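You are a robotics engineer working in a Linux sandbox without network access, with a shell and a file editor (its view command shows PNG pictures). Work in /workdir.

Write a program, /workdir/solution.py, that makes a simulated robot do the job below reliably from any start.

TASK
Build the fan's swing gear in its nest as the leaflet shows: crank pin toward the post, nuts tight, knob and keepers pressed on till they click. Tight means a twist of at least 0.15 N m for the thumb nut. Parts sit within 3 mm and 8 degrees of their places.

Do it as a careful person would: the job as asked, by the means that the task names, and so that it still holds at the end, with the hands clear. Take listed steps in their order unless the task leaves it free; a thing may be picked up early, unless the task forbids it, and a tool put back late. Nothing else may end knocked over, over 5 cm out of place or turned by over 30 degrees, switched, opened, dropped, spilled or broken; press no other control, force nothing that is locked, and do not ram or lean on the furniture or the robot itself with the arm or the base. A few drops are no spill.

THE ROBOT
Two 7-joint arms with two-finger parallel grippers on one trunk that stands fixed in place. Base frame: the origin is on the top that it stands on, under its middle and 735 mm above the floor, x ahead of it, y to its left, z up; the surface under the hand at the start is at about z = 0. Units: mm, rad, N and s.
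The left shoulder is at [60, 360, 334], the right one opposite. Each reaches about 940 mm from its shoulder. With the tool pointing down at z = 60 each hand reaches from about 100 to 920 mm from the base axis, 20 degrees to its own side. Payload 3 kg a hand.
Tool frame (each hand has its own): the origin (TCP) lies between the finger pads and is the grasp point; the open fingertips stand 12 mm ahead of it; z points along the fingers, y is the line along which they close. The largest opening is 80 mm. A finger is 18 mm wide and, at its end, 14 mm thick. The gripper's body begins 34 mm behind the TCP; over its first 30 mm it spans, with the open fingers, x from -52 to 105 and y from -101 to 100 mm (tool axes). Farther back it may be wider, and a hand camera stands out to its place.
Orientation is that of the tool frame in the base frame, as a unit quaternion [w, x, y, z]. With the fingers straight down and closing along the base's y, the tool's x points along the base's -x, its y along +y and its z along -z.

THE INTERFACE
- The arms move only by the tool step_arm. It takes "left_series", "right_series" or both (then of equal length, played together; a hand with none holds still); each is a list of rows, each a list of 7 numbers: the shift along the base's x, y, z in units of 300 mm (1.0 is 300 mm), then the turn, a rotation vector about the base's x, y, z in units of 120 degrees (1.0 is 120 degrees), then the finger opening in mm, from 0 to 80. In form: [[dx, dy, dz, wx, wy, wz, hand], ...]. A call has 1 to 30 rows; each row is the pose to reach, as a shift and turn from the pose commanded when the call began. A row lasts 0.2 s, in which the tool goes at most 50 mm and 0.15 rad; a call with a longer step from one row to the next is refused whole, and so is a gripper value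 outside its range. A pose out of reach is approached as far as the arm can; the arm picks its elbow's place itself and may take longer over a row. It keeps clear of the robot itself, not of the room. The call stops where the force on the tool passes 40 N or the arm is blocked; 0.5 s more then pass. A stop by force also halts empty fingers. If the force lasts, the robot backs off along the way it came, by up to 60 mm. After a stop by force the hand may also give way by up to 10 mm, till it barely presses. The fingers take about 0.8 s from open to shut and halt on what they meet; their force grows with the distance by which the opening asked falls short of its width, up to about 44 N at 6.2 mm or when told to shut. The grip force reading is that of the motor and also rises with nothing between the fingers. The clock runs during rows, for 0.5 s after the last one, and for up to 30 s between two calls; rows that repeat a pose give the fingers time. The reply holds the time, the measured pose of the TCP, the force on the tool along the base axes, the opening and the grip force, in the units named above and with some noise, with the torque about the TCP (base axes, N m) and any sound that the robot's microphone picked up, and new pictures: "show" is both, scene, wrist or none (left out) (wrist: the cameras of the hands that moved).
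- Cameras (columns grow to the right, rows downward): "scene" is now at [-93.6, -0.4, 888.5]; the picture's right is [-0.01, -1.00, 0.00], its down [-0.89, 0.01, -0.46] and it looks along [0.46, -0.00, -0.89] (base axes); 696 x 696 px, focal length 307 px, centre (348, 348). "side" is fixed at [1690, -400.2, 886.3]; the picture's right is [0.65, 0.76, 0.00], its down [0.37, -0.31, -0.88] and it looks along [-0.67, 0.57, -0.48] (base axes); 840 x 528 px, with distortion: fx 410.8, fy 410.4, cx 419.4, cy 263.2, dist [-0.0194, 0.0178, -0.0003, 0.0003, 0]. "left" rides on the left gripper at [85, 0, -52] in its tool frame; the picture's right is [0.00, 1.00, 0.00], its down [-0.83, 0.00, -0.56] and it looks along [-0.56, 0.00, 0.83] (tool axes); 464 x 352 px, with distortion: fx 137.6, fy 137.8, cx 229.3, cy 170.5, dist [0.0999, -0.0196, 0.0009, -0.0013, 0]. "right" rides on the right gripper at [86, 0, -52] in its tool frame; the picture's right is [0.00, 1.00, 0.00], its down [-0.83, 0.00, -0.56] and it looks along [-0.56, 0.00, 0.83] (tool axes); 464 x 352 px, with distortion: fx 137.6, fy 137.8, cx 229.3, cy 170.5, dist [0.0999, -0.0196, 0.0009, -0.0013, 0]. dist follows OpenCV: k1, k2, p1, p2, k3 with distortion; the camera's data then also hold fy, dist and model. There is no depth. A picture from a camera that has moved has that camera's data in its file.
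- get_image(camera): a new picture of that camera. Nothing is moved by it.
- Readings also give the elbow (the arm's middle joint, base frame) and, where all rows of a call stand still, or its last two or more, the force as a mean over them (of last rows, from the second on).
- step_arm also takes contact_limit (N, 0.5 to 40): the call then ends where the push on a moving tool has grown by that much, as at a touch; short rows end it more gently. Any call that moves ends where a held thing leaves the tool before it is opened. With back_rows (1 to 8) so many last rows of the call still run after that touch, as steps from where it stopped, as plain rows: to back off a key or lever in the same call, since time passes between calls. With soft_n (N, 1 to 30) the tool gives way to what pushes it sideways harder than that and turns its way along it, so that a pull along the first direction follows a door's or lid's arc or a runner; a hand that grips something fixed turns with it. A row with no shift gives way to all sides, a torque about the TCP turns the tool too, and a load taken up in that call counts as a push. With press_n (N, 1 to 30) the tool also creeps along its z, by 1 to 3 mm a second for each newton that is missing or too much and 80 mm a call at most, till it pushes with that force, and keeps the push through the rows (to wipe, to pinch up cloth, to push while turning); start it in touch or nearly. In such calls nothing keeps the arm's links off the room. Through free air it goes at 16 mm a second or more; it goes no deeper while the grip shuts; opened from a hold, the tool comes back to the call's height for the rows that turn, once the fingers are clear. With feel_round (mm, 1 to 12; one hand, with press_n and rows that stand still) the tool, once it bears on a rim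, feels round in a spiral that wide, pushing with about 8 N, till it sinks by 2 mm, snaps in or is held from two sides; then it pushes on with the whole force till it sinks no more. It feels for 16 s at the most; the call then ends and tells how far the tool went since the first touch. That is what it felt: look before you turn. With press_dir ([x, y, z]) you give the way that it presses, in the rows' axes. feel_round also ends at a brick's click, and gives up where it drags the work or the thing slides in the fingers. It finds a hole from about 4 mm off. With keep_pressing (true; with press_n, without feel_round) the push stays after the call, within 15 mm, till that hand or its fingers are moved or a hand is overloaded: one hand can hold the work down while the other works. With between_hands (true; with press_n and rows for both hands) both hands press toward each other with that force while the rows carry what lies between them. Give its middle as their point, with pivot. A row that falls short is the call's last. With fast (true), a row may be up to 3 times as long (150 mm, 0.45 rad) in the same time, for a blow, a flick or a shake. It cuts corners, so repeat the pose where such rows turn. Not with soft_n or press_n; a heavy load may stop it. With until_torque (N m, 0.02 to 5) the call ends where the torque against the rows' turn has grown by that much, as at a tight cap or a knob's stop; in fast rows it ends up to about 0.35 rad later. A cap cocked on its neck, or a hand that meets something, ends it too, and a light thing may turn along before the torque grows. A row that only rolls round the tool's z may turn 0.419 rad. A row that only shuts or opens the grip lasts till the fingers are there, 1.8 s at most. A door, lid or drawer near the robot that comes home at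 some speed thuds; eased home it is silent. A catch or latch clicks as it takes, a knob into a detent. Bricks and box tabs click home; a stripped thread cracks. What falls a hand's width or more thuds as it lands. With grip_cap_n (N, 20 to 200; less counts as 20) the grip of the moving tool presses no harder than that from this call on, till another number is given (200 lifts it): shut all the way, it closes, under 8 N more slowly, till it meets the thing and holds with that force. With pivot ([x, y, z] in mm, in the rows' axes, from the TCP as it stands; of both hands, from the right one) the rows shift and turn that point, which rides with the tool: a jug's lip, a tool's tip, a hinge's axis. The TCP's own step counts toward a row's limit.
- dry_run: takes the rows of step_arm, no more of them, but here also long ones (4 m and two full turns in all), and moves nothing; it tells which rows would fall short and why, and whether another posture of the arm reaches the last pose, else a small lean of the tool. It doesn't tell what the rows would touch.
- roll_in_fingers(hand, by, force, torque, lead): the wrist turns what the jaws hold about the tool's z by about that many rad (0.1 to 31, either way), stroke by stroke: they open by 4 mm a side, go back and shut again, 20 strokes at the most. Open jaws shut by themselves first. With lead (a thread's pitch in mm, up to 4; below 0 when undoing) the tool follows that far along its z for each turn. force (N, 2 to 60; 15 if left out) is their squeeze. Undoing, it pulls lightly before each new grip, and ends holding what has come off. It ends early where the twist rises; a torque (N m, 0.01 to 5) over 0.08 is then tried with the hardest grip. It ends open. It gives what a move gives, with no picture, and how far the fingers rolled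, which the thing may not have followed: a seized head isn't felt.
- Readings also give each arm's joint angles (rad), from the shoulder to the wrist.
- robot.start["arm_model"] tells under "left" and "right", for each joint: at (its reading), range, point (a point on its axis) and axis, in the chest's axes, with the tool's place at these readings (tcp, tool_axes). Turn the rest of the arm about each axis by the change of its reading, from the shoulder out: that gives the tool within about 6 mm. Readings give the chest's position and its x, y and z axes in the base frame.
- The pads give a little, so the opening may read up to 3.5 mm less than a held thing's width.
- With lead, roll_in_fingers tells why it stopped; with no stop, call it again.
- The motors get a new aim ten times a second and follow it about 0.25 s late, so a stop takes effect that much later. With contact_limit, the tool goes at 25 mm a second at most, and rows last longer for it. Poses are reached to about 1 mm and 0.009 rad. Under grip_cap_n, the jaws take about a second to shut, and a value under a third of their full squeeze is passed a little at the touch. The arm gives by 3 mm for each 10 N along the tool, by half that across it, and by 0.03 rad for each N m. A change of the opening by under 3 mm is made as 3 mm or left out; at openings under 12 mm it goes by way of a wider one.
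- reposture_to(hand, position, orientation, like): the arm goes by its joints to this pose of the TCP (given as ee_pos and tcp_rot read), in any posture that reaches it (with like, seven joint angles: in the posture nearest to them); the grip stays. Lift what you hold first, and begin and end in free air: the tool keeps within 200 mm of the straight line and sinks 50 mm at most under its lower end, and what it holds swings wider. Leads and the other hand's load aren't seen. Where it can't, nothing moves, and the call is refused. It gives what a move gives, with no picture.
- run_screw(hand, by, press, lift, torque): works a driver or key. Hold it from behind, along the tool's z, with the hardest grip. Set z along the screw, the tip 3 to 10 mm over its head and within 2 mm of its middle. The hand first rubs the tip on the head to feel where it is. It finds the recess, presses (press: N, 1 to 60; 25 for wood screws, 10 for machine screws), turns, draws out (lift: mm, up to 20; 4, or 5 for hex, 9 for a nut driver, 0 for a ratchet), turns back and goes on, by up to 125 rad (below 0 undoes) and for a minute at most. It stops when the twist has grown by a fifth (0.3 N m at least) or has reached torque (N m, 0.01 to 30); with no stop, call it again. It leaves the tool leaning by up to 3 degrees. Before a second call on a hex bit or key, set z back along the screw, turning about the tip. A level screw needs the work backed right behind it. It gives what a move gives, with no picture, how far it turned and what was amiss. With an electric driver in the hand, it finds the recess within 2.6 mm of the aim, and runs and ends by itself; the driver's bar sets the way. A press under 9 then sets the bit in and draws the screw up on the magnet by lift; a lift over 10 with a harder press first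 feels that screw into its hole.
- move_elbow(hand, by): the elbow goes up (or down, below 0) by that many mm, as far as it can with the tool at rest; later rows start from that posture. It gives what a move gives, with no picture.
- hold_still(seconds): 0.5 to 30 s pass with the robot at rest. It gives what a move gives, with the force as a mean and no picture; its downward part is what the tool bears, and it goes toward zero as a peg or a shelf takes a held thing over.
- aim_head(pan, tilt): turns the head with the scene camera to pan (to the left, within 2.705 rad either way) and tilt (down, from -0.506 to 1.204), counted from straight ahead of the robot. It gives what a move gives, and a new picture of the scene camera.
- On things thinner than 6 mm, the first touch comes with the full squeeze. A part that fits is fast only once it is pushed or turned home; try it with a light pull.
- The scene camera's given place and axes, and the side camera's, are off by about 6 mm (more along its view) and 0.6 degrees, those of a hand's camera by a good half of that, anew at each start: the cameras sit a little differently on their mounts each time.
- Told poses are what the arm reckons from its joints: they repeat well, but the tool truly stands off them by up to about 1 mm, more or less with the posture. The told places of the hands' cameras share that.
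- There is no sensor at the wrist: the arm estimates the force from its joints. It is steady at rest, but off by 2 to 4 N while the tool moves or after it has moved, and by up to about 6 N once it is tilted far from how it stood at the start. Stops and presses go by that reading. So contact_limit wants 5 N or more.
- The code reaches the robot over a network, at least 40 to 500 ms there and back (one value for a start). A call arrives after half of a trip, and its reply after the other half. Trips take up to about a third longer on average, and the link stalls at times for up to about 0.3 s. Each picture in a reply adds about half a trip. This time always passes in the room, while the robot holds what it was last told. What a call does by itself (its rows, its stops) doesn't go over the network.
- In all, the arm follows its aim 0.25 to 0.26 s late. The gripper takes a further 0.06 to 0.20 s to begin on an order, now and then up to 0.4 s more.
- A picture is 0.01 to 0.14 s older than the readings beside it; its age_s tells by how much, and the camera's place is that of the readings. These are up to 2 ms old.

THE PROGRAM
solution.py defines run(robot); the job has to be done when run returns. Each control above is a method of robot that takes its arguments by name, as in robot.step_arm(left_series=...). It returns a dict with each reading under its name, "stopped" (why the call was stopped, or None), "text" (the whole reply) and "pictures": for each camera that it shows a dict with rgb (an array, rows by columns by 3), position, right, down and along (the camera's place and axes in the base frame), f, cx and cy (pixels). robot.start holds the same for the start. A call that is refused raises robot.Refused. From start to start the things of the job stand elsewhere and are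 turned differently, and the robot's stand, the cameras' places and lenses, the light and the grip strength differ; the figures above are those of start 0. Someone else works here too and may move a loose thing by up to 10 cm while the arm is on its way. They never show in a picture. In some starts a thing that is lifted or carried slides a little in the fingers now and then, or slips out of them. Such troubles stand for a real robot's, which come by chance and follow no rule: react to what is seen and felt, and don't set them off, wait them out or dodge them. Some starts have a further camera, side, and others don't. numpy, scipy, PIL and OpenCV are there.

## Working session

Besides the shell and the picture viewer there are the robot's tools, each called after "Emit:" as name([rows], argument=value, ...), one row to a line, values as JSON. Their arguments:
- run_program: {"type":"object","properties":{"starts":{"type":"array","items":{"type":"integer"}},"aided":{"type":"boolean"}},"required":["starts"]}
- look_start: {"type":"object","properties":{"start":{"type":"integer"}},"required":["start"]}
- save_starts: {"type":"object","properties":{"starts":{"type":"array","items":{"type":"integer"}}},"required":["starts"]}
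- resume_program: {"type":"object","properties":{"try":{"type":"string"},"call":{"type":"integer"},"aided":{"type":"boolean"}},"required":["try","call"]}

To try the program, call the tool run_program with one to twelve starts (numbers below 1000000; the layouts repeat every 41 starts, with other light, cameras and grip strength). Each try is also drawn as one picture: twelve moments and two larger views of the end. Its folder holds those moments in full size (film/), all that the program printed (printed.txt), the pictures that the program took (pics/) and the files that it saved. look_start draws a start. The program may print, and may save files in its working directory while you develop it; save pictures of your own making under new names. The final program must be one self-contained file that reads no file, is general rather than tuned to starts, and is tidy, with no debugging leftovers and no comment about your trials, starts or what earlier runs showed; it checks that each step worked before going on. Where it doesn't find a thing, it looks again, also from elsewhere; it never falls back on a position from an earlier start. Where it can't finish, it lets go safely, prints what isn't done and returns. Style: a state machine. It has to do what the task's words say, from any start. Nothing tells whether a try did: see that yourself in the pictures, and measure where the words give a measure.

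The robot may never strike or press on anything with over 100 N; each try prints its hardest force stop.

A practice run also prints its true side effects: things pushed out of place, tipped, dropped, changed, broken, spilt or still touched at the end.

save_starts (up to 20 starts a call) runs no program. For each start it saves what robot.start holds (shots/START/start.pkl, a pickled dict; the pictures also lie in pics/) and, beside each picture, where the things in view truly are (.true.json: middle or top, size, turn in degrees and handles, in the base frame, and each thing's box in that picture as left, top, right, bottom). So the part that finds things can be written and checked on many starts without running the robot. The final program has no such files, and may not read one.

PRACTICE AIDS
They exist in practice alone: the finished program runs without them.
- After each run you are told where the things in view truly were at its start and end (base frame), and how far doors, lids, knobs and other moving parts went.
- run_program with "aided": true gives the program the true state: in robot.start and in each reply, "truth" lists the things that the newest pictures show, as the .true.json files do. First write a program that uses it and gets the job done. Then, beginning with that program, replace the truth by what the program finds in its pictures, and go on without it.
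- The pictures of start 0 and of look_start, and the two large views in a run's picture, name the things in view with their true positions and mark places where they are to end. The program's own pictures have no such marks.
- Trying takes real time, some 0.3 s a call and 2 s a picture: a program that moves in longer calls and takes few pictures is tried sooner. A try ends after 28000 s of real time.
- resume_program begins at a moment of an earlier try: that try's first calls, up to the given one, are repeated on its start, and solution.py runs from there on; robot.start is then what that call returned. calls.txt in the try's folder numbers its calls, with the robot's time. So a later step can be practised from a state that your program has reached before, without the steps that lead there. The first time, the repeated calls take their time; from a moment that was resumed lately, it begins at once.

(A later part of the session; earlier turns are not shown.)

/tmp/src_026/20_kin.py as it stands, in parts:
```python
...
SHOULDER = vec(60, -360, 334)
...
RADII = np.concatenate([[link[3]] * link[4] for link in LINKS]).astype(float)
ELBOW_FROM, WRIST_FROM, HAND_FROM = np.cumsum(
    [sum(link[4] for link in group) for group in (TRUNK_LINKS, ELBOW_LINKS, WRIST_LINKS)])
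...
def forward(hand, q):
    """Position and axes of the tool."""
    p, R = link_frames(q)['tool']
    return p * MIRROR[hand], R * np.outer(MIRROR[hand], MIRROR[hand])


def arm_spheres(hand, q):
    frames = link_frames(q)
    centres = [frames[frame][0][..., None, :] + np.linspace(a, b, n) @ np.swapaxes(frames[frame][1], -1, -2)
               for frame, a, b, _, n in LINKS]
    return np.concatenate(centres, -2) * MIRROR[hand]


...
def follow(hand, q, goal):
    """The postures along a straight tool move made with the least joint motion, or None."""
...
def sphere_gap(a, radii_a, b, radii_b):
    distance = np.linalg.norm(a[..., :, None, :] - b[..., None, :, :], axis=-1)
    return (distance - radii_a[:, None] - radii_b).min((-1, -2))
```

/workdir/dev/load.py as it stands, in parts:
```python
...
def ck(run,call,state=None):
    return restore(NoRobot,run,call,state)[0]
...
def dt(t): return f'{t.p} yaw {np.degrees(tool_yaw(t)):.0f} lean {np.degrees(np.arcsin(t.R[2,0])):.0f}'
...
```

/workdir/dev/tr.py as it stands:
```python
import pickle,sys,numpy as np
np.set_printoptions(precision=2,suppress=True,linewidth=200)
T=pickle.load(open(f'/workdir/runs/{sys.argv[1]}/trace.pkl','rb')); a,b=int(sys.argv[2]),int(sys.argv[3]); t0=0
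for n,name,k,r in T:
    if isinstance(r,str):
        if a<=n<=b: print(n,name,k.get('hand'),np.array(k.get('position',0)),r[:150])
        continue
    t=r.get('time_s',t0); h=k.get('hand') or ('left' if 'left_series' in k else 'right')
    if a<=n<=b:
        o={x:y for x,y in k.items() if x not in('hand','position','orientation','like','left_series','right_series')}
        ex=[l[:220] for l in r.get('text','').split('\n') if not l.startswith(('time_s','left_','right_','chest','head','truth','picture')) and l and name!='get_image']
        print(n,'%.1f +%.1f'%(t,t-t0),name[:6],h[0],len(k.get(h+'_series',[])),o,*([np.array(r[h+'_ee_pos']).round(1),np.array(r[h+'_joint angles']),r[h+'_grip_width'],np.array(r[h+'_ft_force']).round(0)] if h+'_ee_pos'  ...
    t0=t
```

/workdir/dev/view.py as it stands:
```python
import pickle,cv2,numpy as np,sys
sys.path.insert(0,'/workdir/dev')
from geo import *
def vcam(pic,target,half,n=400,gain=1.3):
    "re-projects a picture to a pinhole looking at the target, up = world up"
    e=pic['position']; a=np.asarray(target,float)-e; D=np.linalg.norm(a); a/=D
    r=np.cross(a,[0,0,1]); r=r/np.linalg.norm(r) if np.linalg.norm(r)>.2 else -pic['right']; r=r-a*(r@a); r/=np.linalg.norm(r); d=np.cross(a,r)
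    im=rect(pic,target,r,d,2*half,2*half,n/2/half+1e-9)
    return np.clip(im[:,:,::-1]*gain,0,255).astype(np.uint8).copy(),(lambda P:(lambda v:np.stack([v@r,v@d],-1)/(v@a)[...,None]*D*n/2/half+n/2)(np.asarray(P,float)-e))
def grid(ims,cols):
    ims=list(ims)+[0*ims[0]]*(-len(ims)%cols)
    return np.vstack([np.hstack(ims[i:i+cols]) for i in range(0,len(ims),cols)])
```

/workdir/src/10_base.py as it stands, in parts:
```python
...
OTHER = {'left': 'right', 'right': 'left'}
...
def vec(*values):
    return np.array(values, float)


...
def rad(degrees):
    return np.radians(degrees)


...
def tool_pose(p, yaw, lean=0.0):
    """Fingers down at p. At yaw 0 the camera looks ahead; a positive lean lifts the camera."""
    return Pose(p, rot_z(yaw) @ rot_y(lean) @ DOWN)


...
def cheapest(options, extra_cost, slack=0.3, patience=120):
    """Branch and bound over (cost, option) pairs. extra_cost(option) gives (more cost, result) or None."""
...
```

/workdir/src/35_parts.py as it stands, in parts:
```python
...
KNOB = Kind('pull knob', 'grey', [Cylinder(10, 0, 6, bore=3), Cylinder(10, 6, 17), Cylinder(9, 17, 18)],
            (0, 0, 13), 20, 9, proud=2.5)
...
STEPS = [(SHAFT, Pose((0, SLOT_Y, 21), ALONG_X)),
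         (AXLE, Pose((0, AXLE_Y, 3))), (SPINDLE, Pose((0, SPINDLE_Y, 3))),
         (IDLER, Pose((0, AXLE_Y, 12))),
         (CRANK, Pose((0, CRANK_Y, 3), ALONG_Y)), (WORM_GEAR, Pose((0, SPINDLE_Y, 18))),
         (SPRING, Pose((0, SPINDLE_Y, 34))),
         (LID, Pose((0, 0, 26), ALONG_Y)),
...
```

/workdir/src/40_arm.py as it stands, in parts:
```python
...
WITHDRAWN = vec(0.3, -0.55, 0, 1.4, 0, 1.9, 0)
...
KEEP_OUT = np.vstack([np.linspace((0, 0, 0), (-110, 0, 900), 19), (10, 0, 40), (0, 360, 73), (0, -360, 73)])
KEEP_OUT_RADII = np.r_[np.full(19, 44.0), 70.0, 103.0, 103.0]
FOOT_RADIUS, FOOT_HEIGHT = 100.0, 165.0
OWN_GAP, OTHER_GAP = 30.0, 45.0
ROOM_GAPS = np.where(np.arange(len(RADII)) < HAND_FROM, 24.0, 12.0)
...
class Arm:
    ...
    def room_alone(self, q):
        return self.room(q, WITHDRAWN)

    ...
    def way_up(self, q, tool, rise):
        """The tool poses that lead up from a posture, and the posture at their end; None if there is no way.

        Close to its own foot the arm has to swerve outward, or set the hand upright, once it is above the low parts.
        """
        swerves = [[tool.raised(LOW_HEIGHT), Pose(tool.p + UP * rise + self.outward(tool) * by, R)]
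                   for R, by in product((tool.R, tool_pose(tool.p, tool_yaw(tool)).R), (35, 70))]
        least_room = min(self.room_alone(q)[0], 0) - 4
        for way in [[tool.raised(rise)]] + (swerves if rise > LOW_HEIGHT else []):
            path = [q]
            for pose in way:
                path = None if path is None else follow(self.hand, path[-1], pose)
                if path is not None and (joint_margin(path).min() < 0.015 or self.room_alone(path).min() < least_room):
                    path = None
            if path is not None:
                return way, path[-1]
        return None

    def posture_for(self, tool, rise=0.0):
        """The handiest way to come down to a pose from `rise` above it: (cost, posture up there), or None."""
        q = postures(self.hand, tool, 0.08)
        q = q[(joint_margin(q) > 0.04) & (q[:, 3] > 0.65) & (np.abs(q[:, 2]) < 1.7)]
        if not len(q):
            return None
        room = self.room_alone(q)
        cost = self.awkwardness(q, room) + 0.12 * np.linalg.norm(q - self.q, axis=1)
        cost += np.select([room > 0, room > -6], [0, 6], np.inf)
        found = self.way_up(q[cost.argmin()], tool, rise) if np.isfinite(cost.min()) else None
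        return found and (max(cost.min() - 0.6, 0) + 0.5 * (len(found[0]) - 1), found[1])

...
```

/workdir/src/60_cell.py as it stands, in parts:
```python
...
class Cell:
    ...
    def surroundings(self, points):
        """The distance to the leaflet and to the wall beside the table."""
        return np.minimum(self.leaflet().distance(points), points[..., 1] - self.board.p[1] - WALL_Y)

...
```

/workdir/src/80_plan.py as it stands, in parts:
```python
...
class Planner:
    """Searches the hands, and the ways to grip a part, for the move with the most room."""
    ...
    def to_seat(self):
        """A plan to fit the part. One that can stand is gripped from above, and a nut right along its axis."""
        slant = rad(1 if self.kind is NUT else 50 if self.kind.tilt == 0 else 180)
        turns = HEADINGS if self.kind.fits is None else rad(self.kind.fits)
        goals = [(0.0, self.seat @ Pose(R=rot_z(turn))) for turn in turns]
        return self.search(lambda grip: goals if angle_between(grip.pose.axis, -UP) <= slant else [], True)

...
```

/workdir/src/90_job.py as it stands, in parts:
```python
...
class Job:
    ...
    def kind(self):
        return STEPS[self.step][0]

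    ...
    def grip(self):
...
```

```bash
cd /workdir; cat dev/harness.py dev/load.py dev/run_drop.py; cat /tmp/stops.py /tmp/ins.py /tmp/y.py /tmp/d.sh /tmp/e.py
```

```text
import pickle,time,re,copy,io
np.set_printoptions(precision=2,suppress=True,linewidth=200)
DEV_SETBACKS=8;LOG=[];TRACE=[];CK={};TRUTH={};CALLS=[0]
KINDS={k.name:k for k,_ in STEPS}
TN={'gear case lid':'lid','swing link':'link','link keeper':'keeper'}
class Counted:
    def __init__(s,r): s.r=r; s.start=r.start; s.Refused=r.Refused
    def __getattr__(s,n):
        f=getattr(s.r,n)
        def g(**k):
            try: r=f(**k)
            except s.Refused as e: TRACE.append((CALLS[0],n,k,'refused '+str(e))); raise
            CALLS[0]+=1; TRACE.append((CALLS[0],n,k,{a:b for a,b in r.items() if a!='pictures'}))
            snd=[l for l in r.get('text','').split('\n') if re.search('heard|slid|slip|left the|crack',l)]
            if snd: print('   SOUND',CALLS[0],snd)
            return r
        return g
def photo(s,hand):
    r=s.robot.get_image(camera=hand); d=r['pictures'][hand]
    p=Picture(d,s.lenses[hand],s.arms[hand].width); p.n=len(LOG); p.truth=r.get('truth')
    e=dict(hand=hand,data={**d,'rgb':cv2.imencode('.png',np.asarray(d['rgb']))[1]},opening=p.opening,truth=p.truth,tag=getattr(s,'tag',''),t=s.reply['time_s'],call=CALLS[0])
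    with open('log.pkl','ab') as f: pickle.dump(e,f)
    LOG.append(0); return p
Cell.photo=photo
def pack(o):
    if isinstance(o,Pose): return ('#P',o.p,o.R)
    if isinstance(o,Part): return ('#Part',o.kind.name,pack(o.pose),{k:pack(v) for k,v in vars(o).items() if k not in('kind','pose','shape','colour')},id(o))
    if isinstance(o,Plan): return ('#Plan',{k:pack(v) for k,v in o._asdict().items()})
    if isinstance(o,Grip): return ('#G',pack(o.pose),o.width)
    if isinstance(o,Kind): return ('#K',o.name)
    if isinstance(o,Picture): return ('#None',)
    if isinstance(o,(list,tuple)): return type(o)(pack(x) for x in o)
    if isinstance(o,dict): return {k:pack(v) for k,v in o.items()}
    return o
def unpack(o,memo):
    if isinstance(o,tuple) and o and isinstance(o[0],str) and o[0][0]=='#':
        if o[0]=='#None': return None
        if o[0]=='#P': return Pose(o[1],o[2])
        if o[0]=='#K': return KINDS[o[1]]
        if o[0]=='#Part':
            if o[4] not in memo:
                memo[o[4]]=Part(KINDS[o[1]],unpack(o[2],memo)); vars(memo[o[4]]).update(unpack(o[3],memo))
            return memo[o[4]]
        if o[0]=='#G': return Grip(unpack(o[1],memo),o[2],0)
        d=unpack(o[1],memo)
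        if 'grasp' in d: d['grip']=Grip(d.pop('grasp'),d['part'].kind.width,0)
        d.setdefault('opening',d['grip'].wide)
        return Plan(**d)
    if isinstance(o,(list,tuple)): return type(o)(unpack(x,memo) for x in o)
    if isinstance(o,dict): return {k:unpack(v,memo) for k,v in o.items()}
    return o
def snapshot(j):
    c=j.cell
    return copy.deepcopy(pack(dict(job={k:v for k,v in vars(j).items() if k not in('robot','cell','scout') and not callable(v) or isinstance(v,Pose)},
        cell={k:v for k,v in vars(c).items() if k not in('robot','reply','arms','lenses','case')},case=c.case.pose,reply={k:v for k,v in c.reply.items() if k!='pictures'},
        arms={h:{k:v for k,v in vars(a).items() if k not in('cell','robot')} for h,a in c.arms.items()},lenses={h:vars(l) for h,l in c.lenses.items()})))
def revive(robot,d):
    d=unpack(d,{}); j=Job.__new__(Job); c=j.cell=Cell.__new__(Cell); j.robot=c.robot=robot
    vars(j).update(d['job']); vars(c).update(d['cell']); c.reply=d['reply']; c.case=Body(CASE,d['case']); c.arms={}; c.lenses={}
    for h in HANDS:
        a=c.arms[h]=Arm.__new__(Arm); a.cell,a.robot=c,robot; vars(a).update(d['arms'][h])
        l=c.lenses[h]=Lens.__new__(Lens); vars(l).update(d['lenses'][h])
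        if 'error' in vars(l): l.correction=nudge(vars(l).pop('error'))
    j.scout=Scout(c); return j
def restore(robot,run,call,state=None):
    ck=pickle.load(open(f'/workdir/runs/{run}/ck.pkl','rb')); CK.update({k:v for k,v in ck.items() if k[0]<=call})
    key=[k for k in ck if k[0]==call and state in(None,k[2])][0]; CALLS[0]=call
    j=revive(Counted(robot),ck[key]); return j,getattr(j,key[2])
def dump(j):
    pickle.dump(CK,open('ck.pkl','wb')); pickle.dump(TRACE,open('trace.pkl','wb'))
def drive(j,state,until=None):
    try:
        while state:
            n=state.__name__; j.cell.tag=f'{j.step} {n}'; CK[CALLS[0],j.step,n]=snapshot(j)
            print(f'[{CALLS[0]}] t={j.cell.reply["time_s"]:.0f} cpu={time.process_time():.0f} pic={len(LOG)} step {j.step} {STEPS[j.step][0].name if j.step<len(STEPS) else ""}: {n}')
            if until and until(j,n): break
            try: state=state()
            except (Trouble,j.robot.Refused) as t:
                print('  TROUBLE',j.step,t); j.setbacks+=1; state=j.recover
            if state and j.setbacks>DEV_SETBACKS: print('  TROUBLE gave up'); state=j.give_up()
    finally: dump(j)
def extra(r):
    keys=('time_s','left_','right_','chest','head','truth','picture')
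    return [l for l in r['text'].split('\n') if not l.startswith(keys)]
def true(p,kind): return [(np.array(t['centre']),t.get('yaw'),t.get('tilt')) for t in (p.truth or []) if TN.get(t['name'],t['name'])==kind.name]
def dt(t): return f'{t.p} yaw {np.degrees(tool_yaw(t)):.0f} lean {np.degrees(np.arcsin(t.R[2,0])):.0f}'
def dev(*a): print(*[re.sub(r'np\.float\d\d|array','',str(x)) for x in a],flush=True)
def practise(start):
    import sys,traceback
    out=sys.stdout; sys.stdout=open('dev.txt','w'); j,state,*until=start()
    try: drive(j,state,*until)
    except Exception: traceback.print_exc(file=sys.stdout); traceback.print_exc(limit=-2,file=out)
    finally: sys.stdout.close(); sys.stdout=out
    print('step',j.step,'t',round(j.cell.reply['time_s']),'cpu',round(time.process_time()),[l[10:60] for l in open('dev.txt').read().split('\n') if 'TROUBLE' in l or 'in its seat' in l][:8])
import glob,pickle,sys,time
for f in sorted(glob.glob('/workdir/src/*.py')): exec(compile(open(f).read(),f,'exec'))
sys.path.insert(0,'/workdir/dev')
import view as V
np.set_printoptions(precision=2,suppress=True,linewidth=200)
def q2R(q): return Rotation.from_quat([q[1],q[2],q[3],q[0]]).as_matrix()
def overlay(p,B,half,n=400,centre=None,gain=1.1,dots=True):
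    p.rgb; c=p.camera; d={**p.data,'position':c.p,'right':c.R[:,0],'down':c.R[:,1],'along':c.R[:,2]}
    Bs=B if isinstance(B,list) else [B]
    im,f=V.vcam(d,Bs[0].centre if centre is None else centre,half,n,gain)
    for b in Bs if dots else ():
        for u in f(b.pose(p.visible_edges(b,[o for o in Bs if o is not b])[0])): cv2.circle(im,tuple(np.clip((u*16),-1e6,1e6).astype(int).tolist()),10,(255,0,255),-1,cv2.LINE_AA,4)
    return im[:n,:n]
exec(open('/workdir/dev/harness.py').read())
class NoRobot:
    start=None; Refused=Exception
def ck(run,call,state=None):
    return restore(NoRobot,run,call,state)[0]
def entries(run):
    f=open(f'/workdir/runs/{run}/log.pkl','rb')
    while f.peek(1):
        e=pickle.load(f)
        if isinstance(e,list): yield from e
        else: yield e
class Lazy(Picture):
    def __init__(s,data,lens,opening):
        s.data,s.lens,s.opening=data,lens,opening; s.told=camera_pose(data); s.tool=s.told@lens.on_tool.inv()
    @cached_property
    def rgb(s):
        if s.data['rgb'].ndim<3: s.data['rgb']=cv2.imdecode(s.data['rgb'],1)
        return np.asarray(s.data['rgb'],np.float32)
def pics(run,j):
    out=[]
    for e in entries(run):
        p=Lazy(e['data'],j.cell.lenses[e['hand']],e['opening']); p.truth,p.tag,p.hand,p.call=e['truth'],e['tag'],e['hand'],e['call']; p.n=len(out); out.append(p)
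    for l in j.cell.lenses.values():
        if 'board_chroma' not in vars(l): l.board_chroma=np.median(np.vstack([j.cell.bare_board(p) for p in out if p.lens is l and p.tag in('cal','survey')] or [np.array([[.16,-.31]])]),0)
    return out
def dt(t): return f'{t.p} yaw {np.degrees(tool_yaw(t)):.0f} lean {np.degrees(np.arcsin(t.R[2,0])):.0f}'
def last(run):
    c=pickle.load(open(f'/workdir/runs/{run}/ck.pkl','rb')); k=max(c); return revive(NoRobot,c[k])
def drop_test(robot,DROP,last,lean=60):
    rng=np.random.default_rng(int(abs(robot.start['left_ee_pos'][0]*10)+abs(robot.start['right_ee_pos'][1]*1000)))
    done=set(); plain=Job.carry
    def carry(s):
        if s.step in DROP and s.step not in done and s.plan.to_seat:
            done.add(s.step); c=s.cell; a=s.arm; c.arms[OTHER[a.hand]].withdraw(); a.rise()
            for i in range(60):
                f=rng.uniform(0.1,0.8); p=s.part.centre*(1-f)+s.seat.p*f+rng.normal(0,15,3); p[2]=0
                if min(b.distance(p+UP*z) for b in c.things() for z in (15,40))<18 and i<40: continue
                t=tool_pose(p,tool_yaw(a.aim),np.arcsin(a.aim.R[2,0])+rad(rng.choice([lean,-lean*0.7] if s.kind.tilt==0 else [10,-10])))
                t=t.raised(SAFE_HEIGHT-t(np.vstack([a.load,hand_corners(80)]))[:,2].min())
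                r=a.posture_for(t)
                if r: break
            a.swing(r[1]); dev('  DROP',s.kind.name,dt(t)); a.set_opening(min(s.plan.grip.width+25,80)); a.set_opening(0); a.opening=0
            raise Trouble('dropped on purpose')
        return plain(s)
    Job.carry=carry
    def start():
        j=Job(Counted(robot)); return j,j.find_case,lambda j,n: j.step>last
    practise(start)
def fall_test(robot,steps):
    """drops each part, and goes on to the next once a plan to the seat is found"""
    todo=list(steps); plain=Job.approach; dropped=set(); carry=None
    def nxt(s,word):
        dev('  RESULT',s.kind.name,word,s.setbacks); todo.pop(0); s.setbacks=0; s.shunned=[]; s.part=s.last_seen=None
        if not todo: return s.finish
        s.step=todo[0]; return s.choose
    def approach(s):
        if s.step not in steps: s.step=todo[0]; return s.choose
        if s.setbacks and s.step in dropped and s.plan.to_seat: return nxt(s,'ok')
        if s.plan.to_seat: dropped.add(s.step)
        return plain(s)
    def give_up(s):
        s.setbacks=0; s.held=None; s.arm.load=np.zeros((0,3)); s.arm.set_opening(60); s.arm.rise(); return nxt(s,'FAILED')
    Job.approach=approach; Job.give_up=give_up
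    global DEV_SETBACKS; DEV_SETBACKS=6
    drop_test(robot,set(steps),99)
import pickle,sys,glob,re,collections,numpy as np
C=collections.Counter(); ex={}
for f in sorted(sum([glob.glob(f'/workdir/runs/{r}*/trace.pkl') for r in sys.argv[1:]],[])):
    for n,name,k,r in pickle.load(open(f,'rb')):
        s=r if isinstance(r,str) else r.get('stopped')
        if s:
            key=(name,re.sub(r'-?[\d.]+','#',s)[:70]); C[key]+=1; ex.setdefault(key,(f.split('/')[3],n,s[:260]))
for k,v in C.most_common(): print(v,k[0],ex[k])
import re,sys,glob,collections
D=collections.defaultdict(list)
for f in sorted(sum([glob.glob(f'/workdir/runs/{r}*/dev.txt') for r in sys.argv[1:]],[])):
    s=f.split('start')[1].split('/')[0]
    for l in open(f):
        if l.startswith('['): st=l.split('step ')[1].split(':')[0]
        m=re.match(r'  short by (\S+)',l)
        if m: D[st].append(f'| {s}: {float(m.group(1)):.1f}')
        m=re.match(r'  felt, short by (\S+) \[(.*?)\]',l)
        if m: D[st].append(f'F{float(m.group(1)):.1f}(%s)'%','.join('%.1f'%float(x) for x in m.group(2).split()))
        m=re.match(r'  pressed (\S+) (\S+)',l)
        if m: D[st].append(f'P{m.group(1)}:{float(m.group(2)):.1f}')
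for k,v in D.items(): print(k,*v)
import pickle,sys,numpy as np,glob
for run in sys.argv[1:]:
    T=pickle.load(open(f'/workdir/runs/{run}/trace.pkl','rb')); CK=sorted(pickle.load(open(f'/workdir/runs/{run}/ck.pkl','rb')))
    last=None; out=[]
    for n,name,k,r in T:
        if isinstance(r,str): continue
        st=[c for c in CK if c[0]<n][-1] if n>0 else None
        for t in r.get('truth',[]):
            if t['name']=='crank gear' and st[1]>=4 and st[2] not in('choose','approach','grip','carry') or t['name']=='crank gear' and st[1]>4:
                if t['yaw']!=last: out.append(f"{n}/{st[1]}{st[2][:3]}{'F' if 'feel_round' in k else ''}:{t['yaw']+90:.0f}"); last=t['yaw']
    print(run,*out)
#!/bin/bash
# compact log from the first DROP on
sed -n '/DROP/,$p' /workdir/runs/$1/dev.txt | grep -vE "sighting|inspect|^\[|SOUND" | sed -E 's/\(\(\[/[/g; s/\]\)/]/g; s/ +/ /g' | cut -c1-${3:-190} | head -${2:-60}
import re,sys
for run in sys.argv[1:]:
    print('==',run); on=False; line=''
    for l in open(f'/workdir/runs/{run}/dev.txt'):
        l=re.sub(r' +',' ',l.strip())
        if l.startswith('DROP'): on=True; print(line); line=l.split('[')[0]
        elif not on: continue
        elif l.startswith('fit'):
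            m=re.match(r'fit (.*?) \[(.*?)\] \[(.*?)\] (\S+) \[(.*?)\] (.*)',l); c=[float(x) for x in m[2].split()]; az=float(m[3].split()[2]); sc=[float(x) for x in m[5].split()]
            if sc[1]<0.3 or sc[2]<0.35: line+=' x'; continue
            import numpy as np
            T=[(np.array([float(x) for x in a.split(',')]),int(t)) for a,t in re.findall(r'\(\[([^\]]*)\]\), \S+ (\d+)\)',m[6])]
            d,t=min(((np.linalg.norm(p-c),t) for p,t in T),default=(-1,-1))
            line+=f' |fit {np.degrees(np.arccos(az)):.0f}/{t} d{d:.1f}'
        elif l.startswith('plan'):
            m=re.match(r'plan (\S+) (\w+) (\w).*lean (\S+) ->.*lean (\S+)',l); line+=f' [{m[1]} {"SEAT" if m[2]=="True" else "put"} {m[4]}>{m[5]}]'
        elif l.startswith('TROUBLE') and 'purpose' not in l: line+=' !'+l[10:45]
        elif l.startswith('RESULT'): line+=' => '+' '.join(l.split()[-2:]); on=False
    print(line)
```

```bash
cd /workdir; grep -n -B8 -A40 "out of reach" runs/028_start10/dev.txt | cut -c1-220 | head -90; python3 dev/tr.py 028_start10 292 300 | cut -c1-400
```

```text
159-  fit thumb nut [ 260.25 -163.34   21.99] [-0.01 -0.24 -0.97] -120 [1.56 0.9  0.64] [(([ 260., -163.,   21.]), 116.0, 166), (([ 253., -401.,   19.]), 32.0, 0)]
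160-[294] t=574 cpu=130 pic=64 step 8 thumb nut: choose
161-  plan 2.13 True right [ 252.74 -401.15   26.86] yaw 130 lean 0 -> [400.83   0.03  74.86] yaw 40 lean 0
162-[294] t=574 cpu=133 pic=64 step 8 thumb nut: approach
163-  RESULT thumb nut ok 1
164-[294] t=574 cpu=133 pic=64 step 11 pull knob: choose
165-  plan 10.13 True left [ 188.09 -399.33   20.71] yaw -170 lean -22 -> [357.34  34.12  90.21] yaw -40 lean -22
166-[294] t=574 cpu=140 pic=64 step 11 pull knob: approach
167:  TROUBLE 11 the left arm did not get through: out of reach
168-[298] t=593 cpu=140 pic=64 step 11 pull knob: recover
169-[300] t=595 cpu=141 pic=64 step 11 pull knob: survey
170-  sighting pull knob [ 186.76 -400.12   16.86] 0.68
171-  inspect pull knob [ 185.31 -400.12    4.86] 0.65
172-  inspect pull knob [ 185.31 -400.12   11.86] 0.63
173-  fit pull knob [ 185.01 -400.22    9.09] [0. 0. 1.] 1 [1.92 0.79 0.58] [(([ 185., -400.,    9.]), 100.0, 0)]
174-[311] t=618 cpu=147 pic=67 step 11 pull knob: choose
175-  plan 11.99 True left [ 188.21 -399.63   20.71] yaw -169 lean -22 -> [357.34  34.12  90.21] yaw -40 lean -22
176-[311] t=618 cpu=161 pic=67 step 11 pull knob: approach
177-  RESULT pull knob ok 1
178-[311] t=618 cpu=161 pic=67 step 12 keeper: choose
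179-  plan 0.39 True right [ 404.34 -465.45   13.86] yaw 40 lean 0 -> [359.83 -30.97  83.16] yaw 40 lean 0
180-[311] t=618 cpu=163 pic=67 step 12 keeper: approach
181-  near [ 0.85  0.04 -0.17] [0. 0. 0.] 0.84 [ 405.2  -465.41    5.69] [(([ 405., -466.,    6.]), 114.0, 0), (([ 374., -375.,   18.]), -18.0, 0)]
182-[318] t=648 cpu=163 pic=68 step 12 keeper: grip
183-  width 11.8 [-0.6  0.4  2.1] [0.01 0.31 0.61]
184-  in hand TRUE [(([ 0.15,  0.03, -0.35]), (114.0, 0))]
185-[321] t=651 cpu=163 pic=69 step 12 keeper: carry
186-  DROP keeper [ 374.13 -200.97  123.03] yaw 40 lean 60
187-   SOUND 325 ['heard: thud']
188-  TROUBLE 12 dropped on purpose
189-[326] t=659 cpu=163 pic=69 step 12 keeper: recover
190-[328] t=661 cpu=163 pic=69 step 12 keeper: survey
191-  sighting keeper [ 412.87 -213.43   16.86] 0.63
192-  inspect keeper [ 411.57 -212.13   16.86] 0.6
193-  inspect keeper [ 411.57 -212.13   16.86] 0.6
194-  fit keeper [ 411.32 -213.29   18.36] [-0.5   0.86 -0.  ] 120 [1.78 0.82 0.79] [(([ 412., -213.,   18.]), -150.0, 89)]
195-[340] t=679 cpu=167 pic=72 step 12 keeper: choose
196-  plan 0.86 True right [ 373.71 -374.57   25.86] yaw 40 lean 0 -> [359.83 -30.97  83.16] yaw 40 lean 0
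197-[340] t=679 cpu=170 pic=72 step 12 keeper: approach
198-  RESULT keeper ok 1
199-[340] t=679 cpu=170 pic=72 step 7 lid: choose
200-  plan 1.07 True right [ 485.31 -323.7    30.86] yaw -76 lean 0 -> [359.83  23.03  56.86] yaw 90 lean 0
201-[340] t=679 cpu=171 pic=72 step 7 lid: approach
202-  near [-0.22  0.34  0.28] [0.   0.   0.12] 0.72 [ 480.81 -305.87   23.13] [(([ 481., -306.,   23.]), 104.0, 0)]
203-[346] t=697 cpu=171 pic=73 step 7 lid: grip
204-  width 57.8 [-2.1  1.   1.4] [0.06 0.34 0.27]
205-  in hand TRUE [(([ 0.04,  0.19, -0.02]), (104.0, 0))]
206-[349] t=700 cpu=171 pic=74 step 7 lid: carry
207-  DROP lid [ 441.94 -245.57  144.55] yaw -76 lean 60
292 572.2 +2.1 repost l 0 {} [ 216.5 -164.7  119.5] [ 0.97  0.47  0.17  2.02  0.56  1.02 -2.4 ] 80.0 [-1.  4. -1.]
293 573.6 +1.4 step_a l 4 {} [ 217.3 -165.5   79.2] [ 0.96  0.56  0.18  2.    0.56  0.95 -2.42] 80.0 [-2.  3. -0.] left joints allow a turn about the tool's z of: [2.094, -4.712]
294 573.6 +0.0 get_im r 0 {'camera': 'left'}
295 586.8 +13.2 step_a l 2 {} [ 216.8 -165.2  119.2] [ 0.95  0.47  0.19  2.02  0.55  1.01 -2.39] 80.0 [-1.  2. -4.] left joints allow a turn about the tool's z of: [2.269, -4.712]
296 589.1 +2.3 repost l 0 {} [ 290.2 -308.   228.2] [ 0.72  0.79  0.72  1.35 -0.42  1.28 -1.59] 80.0 [-3.  3. -1.]
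297 590.9 +1.8 repost l 0 {} [ 188.2 -399.4  120.7] [ 0.73  1.41  1.24  1.04 -0.87  1.26 -1.35] 80.0 [-2.  4.  0.]
298 592.8 +1.9 step_a l 7 {'contact_limit': 14} [ 188.9 -399.3   87.5] [ 0.74  1.45  1.2   1.02 -0.87  1.22 -1.38] 30.8 [-1.  4.  1.] left hand out of reach, approached as far as the arm can: row 3 (row 3: the arm would meet the robot's body; short by 5.0 mm and 0.0 rad) left joints allow a turn about the tool's z of: [0.0, -0.175]
299 593.8 +1.0 step_a l 1 {} [ 188.9 -399.3   87.6] [ 0.74  1.45  1.2   1.02 -0.87  1.22 -1.38] 38.7 [-1.  4.  1.] left joints allow a turn about the tool's z of: [0.0, -0.175]
300 594.8 +1.0 step_a l 2 {} [ 188.4 -399.1  114.6] [ 0.73  1.41  1.22  1.04 -0.85  1.25 -1.36] 38.7 [-1.  4. -3.] left joints allow a turn about the tool's z of: [1.222, -0.349]
```

```bash
cd /workdir; ls -d runs/*start10; for r in runs/*start10; do echo $r; grep -A3 "step 11 pull knob: choose" $r/dev.txt | cut -c1-200; done; cat > /tmp/k1.py <<'E'
exec(open('/workdir/dev/load.py').read())
j=ck('028_start10',294,'approach')
c=j.cell
print(c.board.p,np.degrees(c.board.yaw))
for p in c.loose: print(p.kind.name,p.centre)
def parts(a,q,other_q=WITHDRAWN):
    q=np.atleast_2d(q); self=a
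    spheres = arm_spheres(self.hand, q)
    far, far_radii = spheres[:, WRIST_FROM:], RADII[WRIST_FROM:]
    moving, radii = spheres[:, ELBOW_FROM - 8:], RADII[ELBOW_FROM - 8:]
    other = arm_spheres(OTHER[self.hand], other_q)
    from_foot = np.hypot(far[..., 0] - SHOULDER[0], np.abs(far[..., 1]) + SHOULDER[1]) - FOOT_RADIUS
    foot = np.hypot(np.maximum(from_foot, 0), np.maximum(far[..., 2] - FOOT_HEIGHT, 0)) - far_radii
    gaps = [sphere_gap(spheres[:, :ELBOW_FROM], RADII[:ELBOW_FROM], far, far_radii) - OWN_GAP,
                sphere_gap(moving, radii, other, RADII) - OTHER_GAP,
                sphere_gap(moving, radii, KEEP_OUT, KEEP_OUT_RADII), foot.min(1),
                (self.cell.surroundings(moving) - radii - ROOM_GAPS[ELBOW_FROM - 8:]).min(1),
                (spheres[:, ELBOW_FROM:HAND_FROM, 2] - RADII[ELBOW_FROM:HAND_FROM]).min(1) - 60]
    return np.array(gaps).T
a=c.arms['left']
print(parts(a,[0.74,1.45,1.2,1.02,-0.87,1.22,-1.38]), parts(a,[0.74,1.45,1.2,1.02,-0.87,1.22,-1.38],c.arms['right'].q), c.arms['right'].q)
d=np.linalg.norm(arm_spheres('left',vec(0.74,1.45,1.2,1.02,-0.87,1.22,-1.38))[:,None]-KEEP_OUT,axis=-1)-RADII[:,None]-KEEP_OUT_RADII
print(np.unravel_index(d[ELBOW_FROM-8:].argmin(),d[ELBOW_FROM-8:].shape), d.min(1).round())
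E
python3 /tmp/k1.py
```

```text
runs/017_start10
runs/021_start10
runs/028_start10
runs/017_start10
runs/021_start10
[468] t=1150 cpu=87 pic=113 step 11 pull knob: choose
  plan [(5.71)] True left [ 188.5  -399.16   22.87] yaw -170 lean -30 -> [360.32  35.42  92.37] yaw -100 lean -30
[468] t=1150 cpu=92 pic=113 step 11 pull knob: approach
  near [-0.01 -0.59  0.39] [0. 0. 0.] 0.56 contrast [0.29] [ 185.05 -400.36    9.19] [(([ 185., -400.,    9.]), 100.0, 0)]
runs/028_start10
[294] t=574 cpu=133 pic=64 step 11 pull knob: choose
  plan 10.13 True left [ 188.09 -399.33   20.71] yaw -170 lean -22 -> [357.34  34.12  90.21] yaw -40 lean -22
[294] t=574 cpu=140 pic=64 step 11 pull knob: approach
  TROUBLE 11 the left arm did not get through: out of reach
--
[311] t=618 cpu=147 pic=67 step 11 pull knob: choose
  plan 11.99 True left [ 188.21 -399.63   20.71] yaw -169 lean -22 -> [357.34  34.12  90.21] yaw -40 lean -22
[311] t=618 cpu=161 pic=67 step 11 pull knob: approach
  RESULT pull knob ok 1
[359.83   0.03  11.86] -0.003966624741374296
worm shaft [294.34 170.04  25.86]
idler axle [269.85 320.04  31.16]
clutch spindle [269.84 250.04  43.36]
link [ 334.81 -199.97   22.36]
lid [ 481.01 -306.22   22.86]
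thumb nut [ 252.74 -401.15   18.36]
keeper [ 404.35 -465.45    5.86]
keeper [ 373.72 -374.57   17.86]
pull knob [ 184.89 -399.91    8.86]
crank gear [418.06 145.79  38.02]
idler gear [489.02 179.86  23.01]
worm gear [389.52 208.36  19.66]
clutch spring [ 322.37 -123.19   16.71]
thumb nut [ 260.25 -163.34   21.23]
[[175.88  -0.29  72.31   4.6  145.41 113.95]] [[175.88  -0.29  72.31   4.6  145.41 113.95]] [ 0.26 -0.55  0.02  1.4   0.02  1.91 -0.01]
(np.int64(39), np.int64(21)) [-69. -98. -99. -72. -32.  11.  56. 123. 111. 104. 105. 146. 176. 211. 240. 212. 197. 182. 250. 245. 248. 207. 216. 229. 227. 205. 185. 198. 178. 163. 235. 202. 171. 141. 126. 111.  99.  89.  83.
  81. 161.  91.  73.  93.  85.  78.  72.]grep: runs/017_start10/dev.txt: No such file or directory
```

```bash
cd /workdir; cat > /tmp/k2.py <<'E'
exec(open('/workdir/dev/load.py').read())
j=ck('028_start10',294,'approach')
c=j.cell
part=[p for p in c.loose if p.kind is KNOB][0]
for gap in (45,51):
  OTHER_GAP=gap
  for pat in (120,400,2000):
    cheapest.__defaults__=(0.3,pat)
    t=time.time(); pl=Planner(c,part,c.case.pose@STEPS[11][1],[]); f=pl.to_seat()
    print(gap,pat,f and (round(f[0],2),f[1].hand,dt(part.pose@f[1].grip.pose),c.arms[f[1].hand].room_alone(f[1].pick_posture)),round(time.time()-t,1))
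E
python3 /tmp/k2.py
```

```text
45 120 (np.float64(10.13), 'left', '[ 188.09 -399.33   20.71] yaw -170 lean -22', array([-6.41])) 6.6
45 400 (np.float64(10.13), 'left', '[ 188.09 -399.33   20.71] yaw -170 lean -22', array([-6.41])) 7.2
45 2000 (np.float64(6.97), 'left', '[ 188.33 -399.29   22.92] yaw -170 lean -30', array([0.72])) 10.9
51 120 (np.float64(10.21), 'left', '[ 188.33 -399.29   22.92] yaw -170 lean -30', array([-5.28])) 9.9
51 400 (np.float64(10.21), 'left', '[ 188.33 -399.29   22.92] yaw -170 lean -30', array([-5.28])) 10.4
51 2000 (np.float64(10.21), 'left', '[ 188.33 -399.29   22.92] yaw -170 lean -30', array([-5.28])) 11.3
```

```bash
cd /workdir; cat >> /tmp/k1.py <<'E'
print()
for p,yaw,lean in (((188.09,-399.33,20.71),-170,-22.5),((188.33,-399.29,22.92),-170,-30),((188.33,-399.29,22.92),-170,-37.5),((188.33,-399.29,22.92),-160,-30),((188.33,-399.29,22.92),-180,-30)):
    t=tool_pose(p,rad(yaw),rad(lean)); f=a.posture_for(t,100)
    print(yaw,lean,f)
    if f:
      path=follow('left',f[1],t)
      for q in path:
        d=np.linalg.norm(arm_spheres('left',q)[:,None]-arm_spheres('right',WITHDRAWN),axis=-1)-RADII[:,None]-RADII
        print('  ',forward('left',q)[0],parts(a,q)[0],np.unravel_index(d.argmin(),d.shape))
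print(ELBOW_FROM,WRIST_FROM,HAND_FROM)
E
python3 /tmp/k1.py | tail -32
```

```text
  81. 161.  91.  73.  93.  85.  78.  72.]

-170 -22.5 (np.float64(13.524284854737312), array([ 0.72,  1.45,  1.3 ,  1.03, -0.94,  1.29, -1.34]))
   [ 188.08 -399.32  120.71] [174.66  -6.38  70.06   0.71 144.88 146.06] (np.int64(42), np.int64(4))
   [ 187.8  -398.93   96.66] [174.5   -6.43  66.06  -2.08 145.25 122.02] (np.int64(42), np.int64(3))
   [ 187.65 -398.63   72.57] [174.39  -6.96  61.6   -2.33 145.53  97.96] (np.int64(42), np.int64(3))
   [ 187.65 -398.47   48.43] [174.32  -6.81  56.14  -2.39 145.68  73.84] (np.int64(42), np.int64(2))
   [ 187.89 -398.62   24.22] [174.25  -6.68  53.74  -2.13 145.53  49.64] (np.int64(42), np.int64(2))
   [ 188.09 -399.3    20.69] [174.24  -5.93  53.98  -1.69 144.9   46.04] (np.int64(42), np.int64(2))
-170 -30 (np.float64(4.49611164217587), array([ 0.83,  1.22,  0.85,  1.05, -0.3 ,  1.15, -1.58]))
   [ 188.32 -399.27  122.92] [188.43   0.75  70.01   7.61 146.18 140.17] (np.int64(42), np.int64(4))
   [ 188.07 -398.88   98.82] [188.14   0.75  65.68   5.11 146.56 116.1 ] (np.int64(42), np.int64(3))
   [ 187.92 -398.57   74.68] [187.78   0.22  64.6    4.87 146.85  91.99] (np.int64(42), np.int64(3))
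   [ 187.89 -398.39   50.47] [187.29   0.34  63.44   4.79 147.01  67.81] (np.int64(42), np.int64(2))
   [ 188.09 -398.53   26.21] [186.59   0.43  61.07   5.01 146.88  43.54] (np.int64(42), np.int64(2))
   [ 188.33 -399.26   22.9 ] [186.37   1.18  61.35   5.47 146.2   40.15] (np.int64(42), np.int64(2))
-170 -37.5 (np.float64(2.803619870099102), array([ 1.34,  1.08, -0.15,  0.97,  0.81,  1.31, -2.01]))
   [ 188.33 -399.28  122.92] [211.35   4.33  44.23   7.33 147.35 129.99] (np.int64(46), np.int64(2))
   [ 188.27 -398.87   98.89] [210.87   2.24  44.33   7.23 147.77 105.96] (np.int64(46), np.int64(2))
   [ 188.21 -398.56   74.86] [209.93   4.    41.23   7.13 148.08  81.93] (np.int64(46), np.int64(1))
   [ 188.16 -398.4    50.83] [208.41   2.1   39.88   7.07 148.24  57.89] (np.int64(46), np.int64(1))
   [ 188.16 -398.55   26.84] [205.93   3.83  40.39   7.08 148.1   33.88] (np.int64(46), np.int64(0))
   [ 188.32 -399.25   22.92] [204.93   3.46  39.48   7.32 147.39  29.99] (np.int64(46), np.int64(0))
-160 -30 (np.float64(9.748157904315837), array([ 0.87,  1.09,  0.69,  1.21, -0.09,  0.96, -1.51]))
   [ 188.32 -399.27  122.92] [195.16  -2.05  65.76   3.87 154.7  140.17] (np.int64(39), np.int64(4))
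   [ 188.07 -398.87   98.81] [194.91  -2.35  61.32   2.25 155.08 116.08] (np.int64(39), np.int64(3))
   [ 187.92 -398.56   74.65] [194.64  -2.15  60.21   2.18 155.37  91.96] (np.int64(39), np.int64(3))
   [ 187.88 -398.41   50.45] [194.32  -2.5   59.77   2.18 155.51  67.78] (np.int64(39), np.int64(2))
   [ 188.07 -398.6    26.2 ] [193.9   -2.49  57.56   2.29 155.33  43.52] (np.int64(29), np.int64(5))
   [ 188.33 -399.27   22.91] [193.79  -2.57  57.62   2.38 154.7   40.15] (np.int64(29), np.int64(5))
-180 -30 None
15 21 34
```

```bash
cd /workdir; python3 - <<'E'
import re
s=open('src/40_arm.py').read()
s=s.replace("OWN_GAP, OTHER_GAP = 30.0, 45.0","OWN_GAP, OTHER_GAP = 30.0, 51.0")
s=s.replace("cost += np.select([room > 0, room > -6], [0, 6], np.inf)","cost += np.select([room > 0, room > -6], [0, 3 - 0.5 * room], np.inf)")
s=s.replace("least_room = min(self.room_alone(q)[0], 0) - 4","least_room = min(self.room_alone(q)[0] - 2, -4)")
open('src/40_arm.py','w').write(s)
E
sed -i 's/for gap in (45,51)/for gap in (51,)/' /tmp/k2.py; python3 /tmp/k2.py; grep -n -E "fit (pull knob|keeper)" runs/028_start*/dev.txt | sed -E 's/\(\(\[/[/g; s/\]\)/]/g; s/ +/ /g' | cut -c1-200 | head -70
```

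```text
51 120 (np.float64(9.92), 'left', '[ 188.33 -399.29   22.92] yaw -170 lean -30', array([-5.28])) 10.7
51 400 (np.float64(9.92), 'left', '[ 188.33 -399.29   22.92] yaw -170 lean -30', array([-5.28])) 10.6
51 2000 (np.float64(9.92), 'left', '[ 188.33 -399.29   22.92] yaw -170 lean -30', array([-5.28])) 12.2
runs/028_start10/dev.txt:32: fit keeper [ 404.35 -465.45 5.88] [0. 0. 1.] 0 [2.06 0.88 0.67] [[ 405., -466., 6.], 114.0, 0), [ 374., -375., 18.], -18.0, 0)]
runs/028_start10/dev.txt:36: fit keeper [ 373.72 -374.57 17.74] [0. 0. 1.] 0 [1.97 0.81 0.69] [[ 374., -375., 18.], -18.0, 0)]
runs/028_start10/dev.txt:40: fit pull knob [ 184.89 -399.91 9.46] [0. 0. 1.] -180 [1.79 0.79 0.52] [[ 185., -400., 9.], 100.0, 0)]
runs/028_start10/dev.txt:173: fit pull knob [ 185.01 -400.22 9.09] [0. 0. 1.] 1 [1.92 0.79 0.58] [[ 185., -400., 9.], 100.0, 0)]
runs/028_start10/dev.txt:194: fit keeper [ 411.32 -213.29 18.36] [-0.5 0.86 -0. ] 120 [1.78 0.82 0.79] [[ 412., -213., 18.], -150.0, 89)]
runs/028_start11/dev.txt:32: fit keeper [ 470.16 -333.25 18. ] [0. 0. 1.] -32 [1.95 0.82 0.66] [[ 471., -333., 18.], 53.0, 0)]
runs/028_start11/dev.txt:36: fit keeper [ 414.31 -295.3 18.37] [0. 0. 1.] 0 [1.99 0.84 0.65] [[ 471., -333., 18.], 53.0, 0), [ 415., -295., 18.], -112.0, 0)]
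runs/028_start11/dev.txt:40: fit pull knob [ 201.91 -322.84 21.33] [0. 0. 1.] 0 [1.81 0.82 0.64] [[ 203., -323., 21.], 135.0, 0)]
runs/028_start11/dev.txt:204: fit pull knob [ 244.58 -288.02 21.61] [0. 0. 1.] 0 [1.86 0.83 0.68] [[ 245., -288., 21.], 169.0, 0)]
runs/028_start11/dev.txt:225: fit keeper [ 407.77 -191.62 19.43] [ 0.38 -0.93 -0. ] 22 [1.76 0.82 0.63] [[ 471., -333., 18.], 53.0, 0), [ 408., -191., 18.], 22.0, 90)]
runs/028_start11/dev.txt:372: fit keeper [ 470.47 -333.26 18.04] [0. 0. 1.] 0 [2. 0.72 0.86] [[ 471., -333., 18.], 53.0, 0), [ 408., -191., 18.], 22.0, 90)]
runs/028_start11/dev.txt:376: fit keeper [ 407.24 -191.19 16.98] [0. 0. 1.] 0 [1.81 0.7 0.68] [[ 471., -333., 18.], 53.0, 0), [ 408., -191., 18.], 22.0, 90)]
runs/028_start11/dev.txt:380: fit pull knob [ 244.29 -287.73 21.34] [0. 0. 1.] 0 [2.04 0.81 0.74] [[ 245., -288., 21.], 169.0, 0)]
runs/028_start15/dev.txt:32: fit keeper [ 367.58 -526.73 8.17] [0. 0. 1.] 0 [1.75 0.82 0.7 ] [[ 367., -526., 8.], 3.0, 0), [ 367., -411., 18.], -4.0, 0)]
runs/028_start15/dev.txt:36: fit keeper [ 367.11 -411.73 17.61] [0. 0. 1.] 0 [1.96 0.82 0.62] [[ 367., -411., 18.], -4.0, 0)]
runs/028_start15/dev.txt:40: fit pull knob [ 211.79 -471.11 20.43] [0. 0. 1.] 0 [1.75 0.81 0.69] [[ 212., -471., 21.], 51.0, 0)]
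runs/028_start15/dev.txt:206: fit pull knob [ 273.18 -151.48 22.52] [-0.98 -0.21 0. ] 102 [1.53 0.76 0.66] []
runs/028_start15/dev.txt:227: fit keeper [ 365.95 -248.36 18.65] [ 0.75 0.66 -0. ] 46 [1.77 0.85 0.78] []
runs/028_start8/dev.txt:32: fit keeper [ 422.55 -337.61 17.98] [0. 0. 1.] 1 [1.88 0.84 0.62] [[ 422., -338., 18.], -67.0, 0), [ 416., -303., 18.], -122.0, 0)]
runs/028_start8/dev.txt:36: fit keeper [ 416.44 -302.78 18.15] [0. 0. 1.] 0 [1.92 0.83 0.59] [[ 422., -338., 18.], -67.0, 0), [ 416., -303., 18.], -122.0, 0)]
runs/028_start8/dev.txt:40: fit pull knob [ 251.03 -336.66 21.57] [0. 0. 1.] 0 [1.83 0.8 0.54] [[ 251., -337., 21.], 135.0, 0)]
runs/028_start8/dev.txt:182: fit keeper [ 422.3 -338.75 18.05] [0. 0. 1.] 0 [1.95 0.79 0.54] [[ 422., -338., 18.], -67.0, 0), [ 416., -303., 18.], -122.0, 0)]
runs/028_start8/dev.txt:186: fit keeper [ 416.13 -303.75 18.2 ] [0. 0. 1.] 0 [1.94 0.78 0.51] [[ 422., -338., 18.], -67.0, 0), [ 416., -303., 18.], -122.0, 0)]
runs/028_start8/dev.txt:190: fit pull knob [ 250.91 -337.54 20.97] [0. 0. 1.] 0 [1.84 0.81 0.66] [[ 251., -337., 21.], 135.0, 0)]
runs/028_start8/dev.txt:270: fit keeper [ 422. -338.75 17.86] [0. 0. 1.] 0 [1.98 0.8 0.6 ] [[ 422., -338., 18.], -67.0, 0), [ 416., -303., 18.], -122.0, 0)]
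runs/028_start8/dev.txt:274: fit keeper [ 416.31 -303.79 17.96] [0. 0. 1.] 0 [1.96 0.81 0.5 ] [[ 422., -338., 18.], -67.0, 0), [ 416., -303., 18.], -122.0, 0)]
runs/028_start8/dev.txt:278: fit pull knob [ 251.23 -336.38 21.4 ] [0. 0. 1.] 0 [1.77 0.81 0.53] [[ 251., -337., 21.], 135.0, 0)]
runs/028_start8/dev.txt:537: fit pull knob [ 296.61 -115.22 22.68] [ 0.63 -0.78 0. ] 39 [1.46 0.74 0.57] [[ 296., -114., 22.], 38.0, 90)]
runs/028_start8/dev.txt:581: fit pull knob [278.38 -61.91 22.24] [0. 0. 1.] 0 [1.62 0.67 0.56] [[278., -62., 21.], 148.0, 180)]
runs/028_start8/dev.txt:605: fit keeper [403.67 -82.28 17.92] [0. 0. 1.] 0 [1.74 0.73 0.52] [[ 422., -338., 18.], -67.0, 0), [404., -83., 18.], -135.0, 89)]
runs/028_start8/dev.txt:876: fit keeper [403.98 -82.9 17.82] [0. 0. 1.] 0 [1.73 0.73 0.57] [[ 422., -338., 18.], -67.0, 0), [404., -83., 18.], -135.0, 89)]
runs/028_start8/dev.txt:880: fit pull knob [277.68 -62.65 21.48] [0. 0. 1.] 0 [1.58 0.59 0.5 ] [[278., -62., 21.], 148.0, 180)]
runs/028_start8/dev.txt:908: fit keeper [ 422.25 -338.78 17.96] [0. 0. 1.] 0 [1.94 0.79 0.54] [[ 422., -338., 18.], -67.0, 0)]
```

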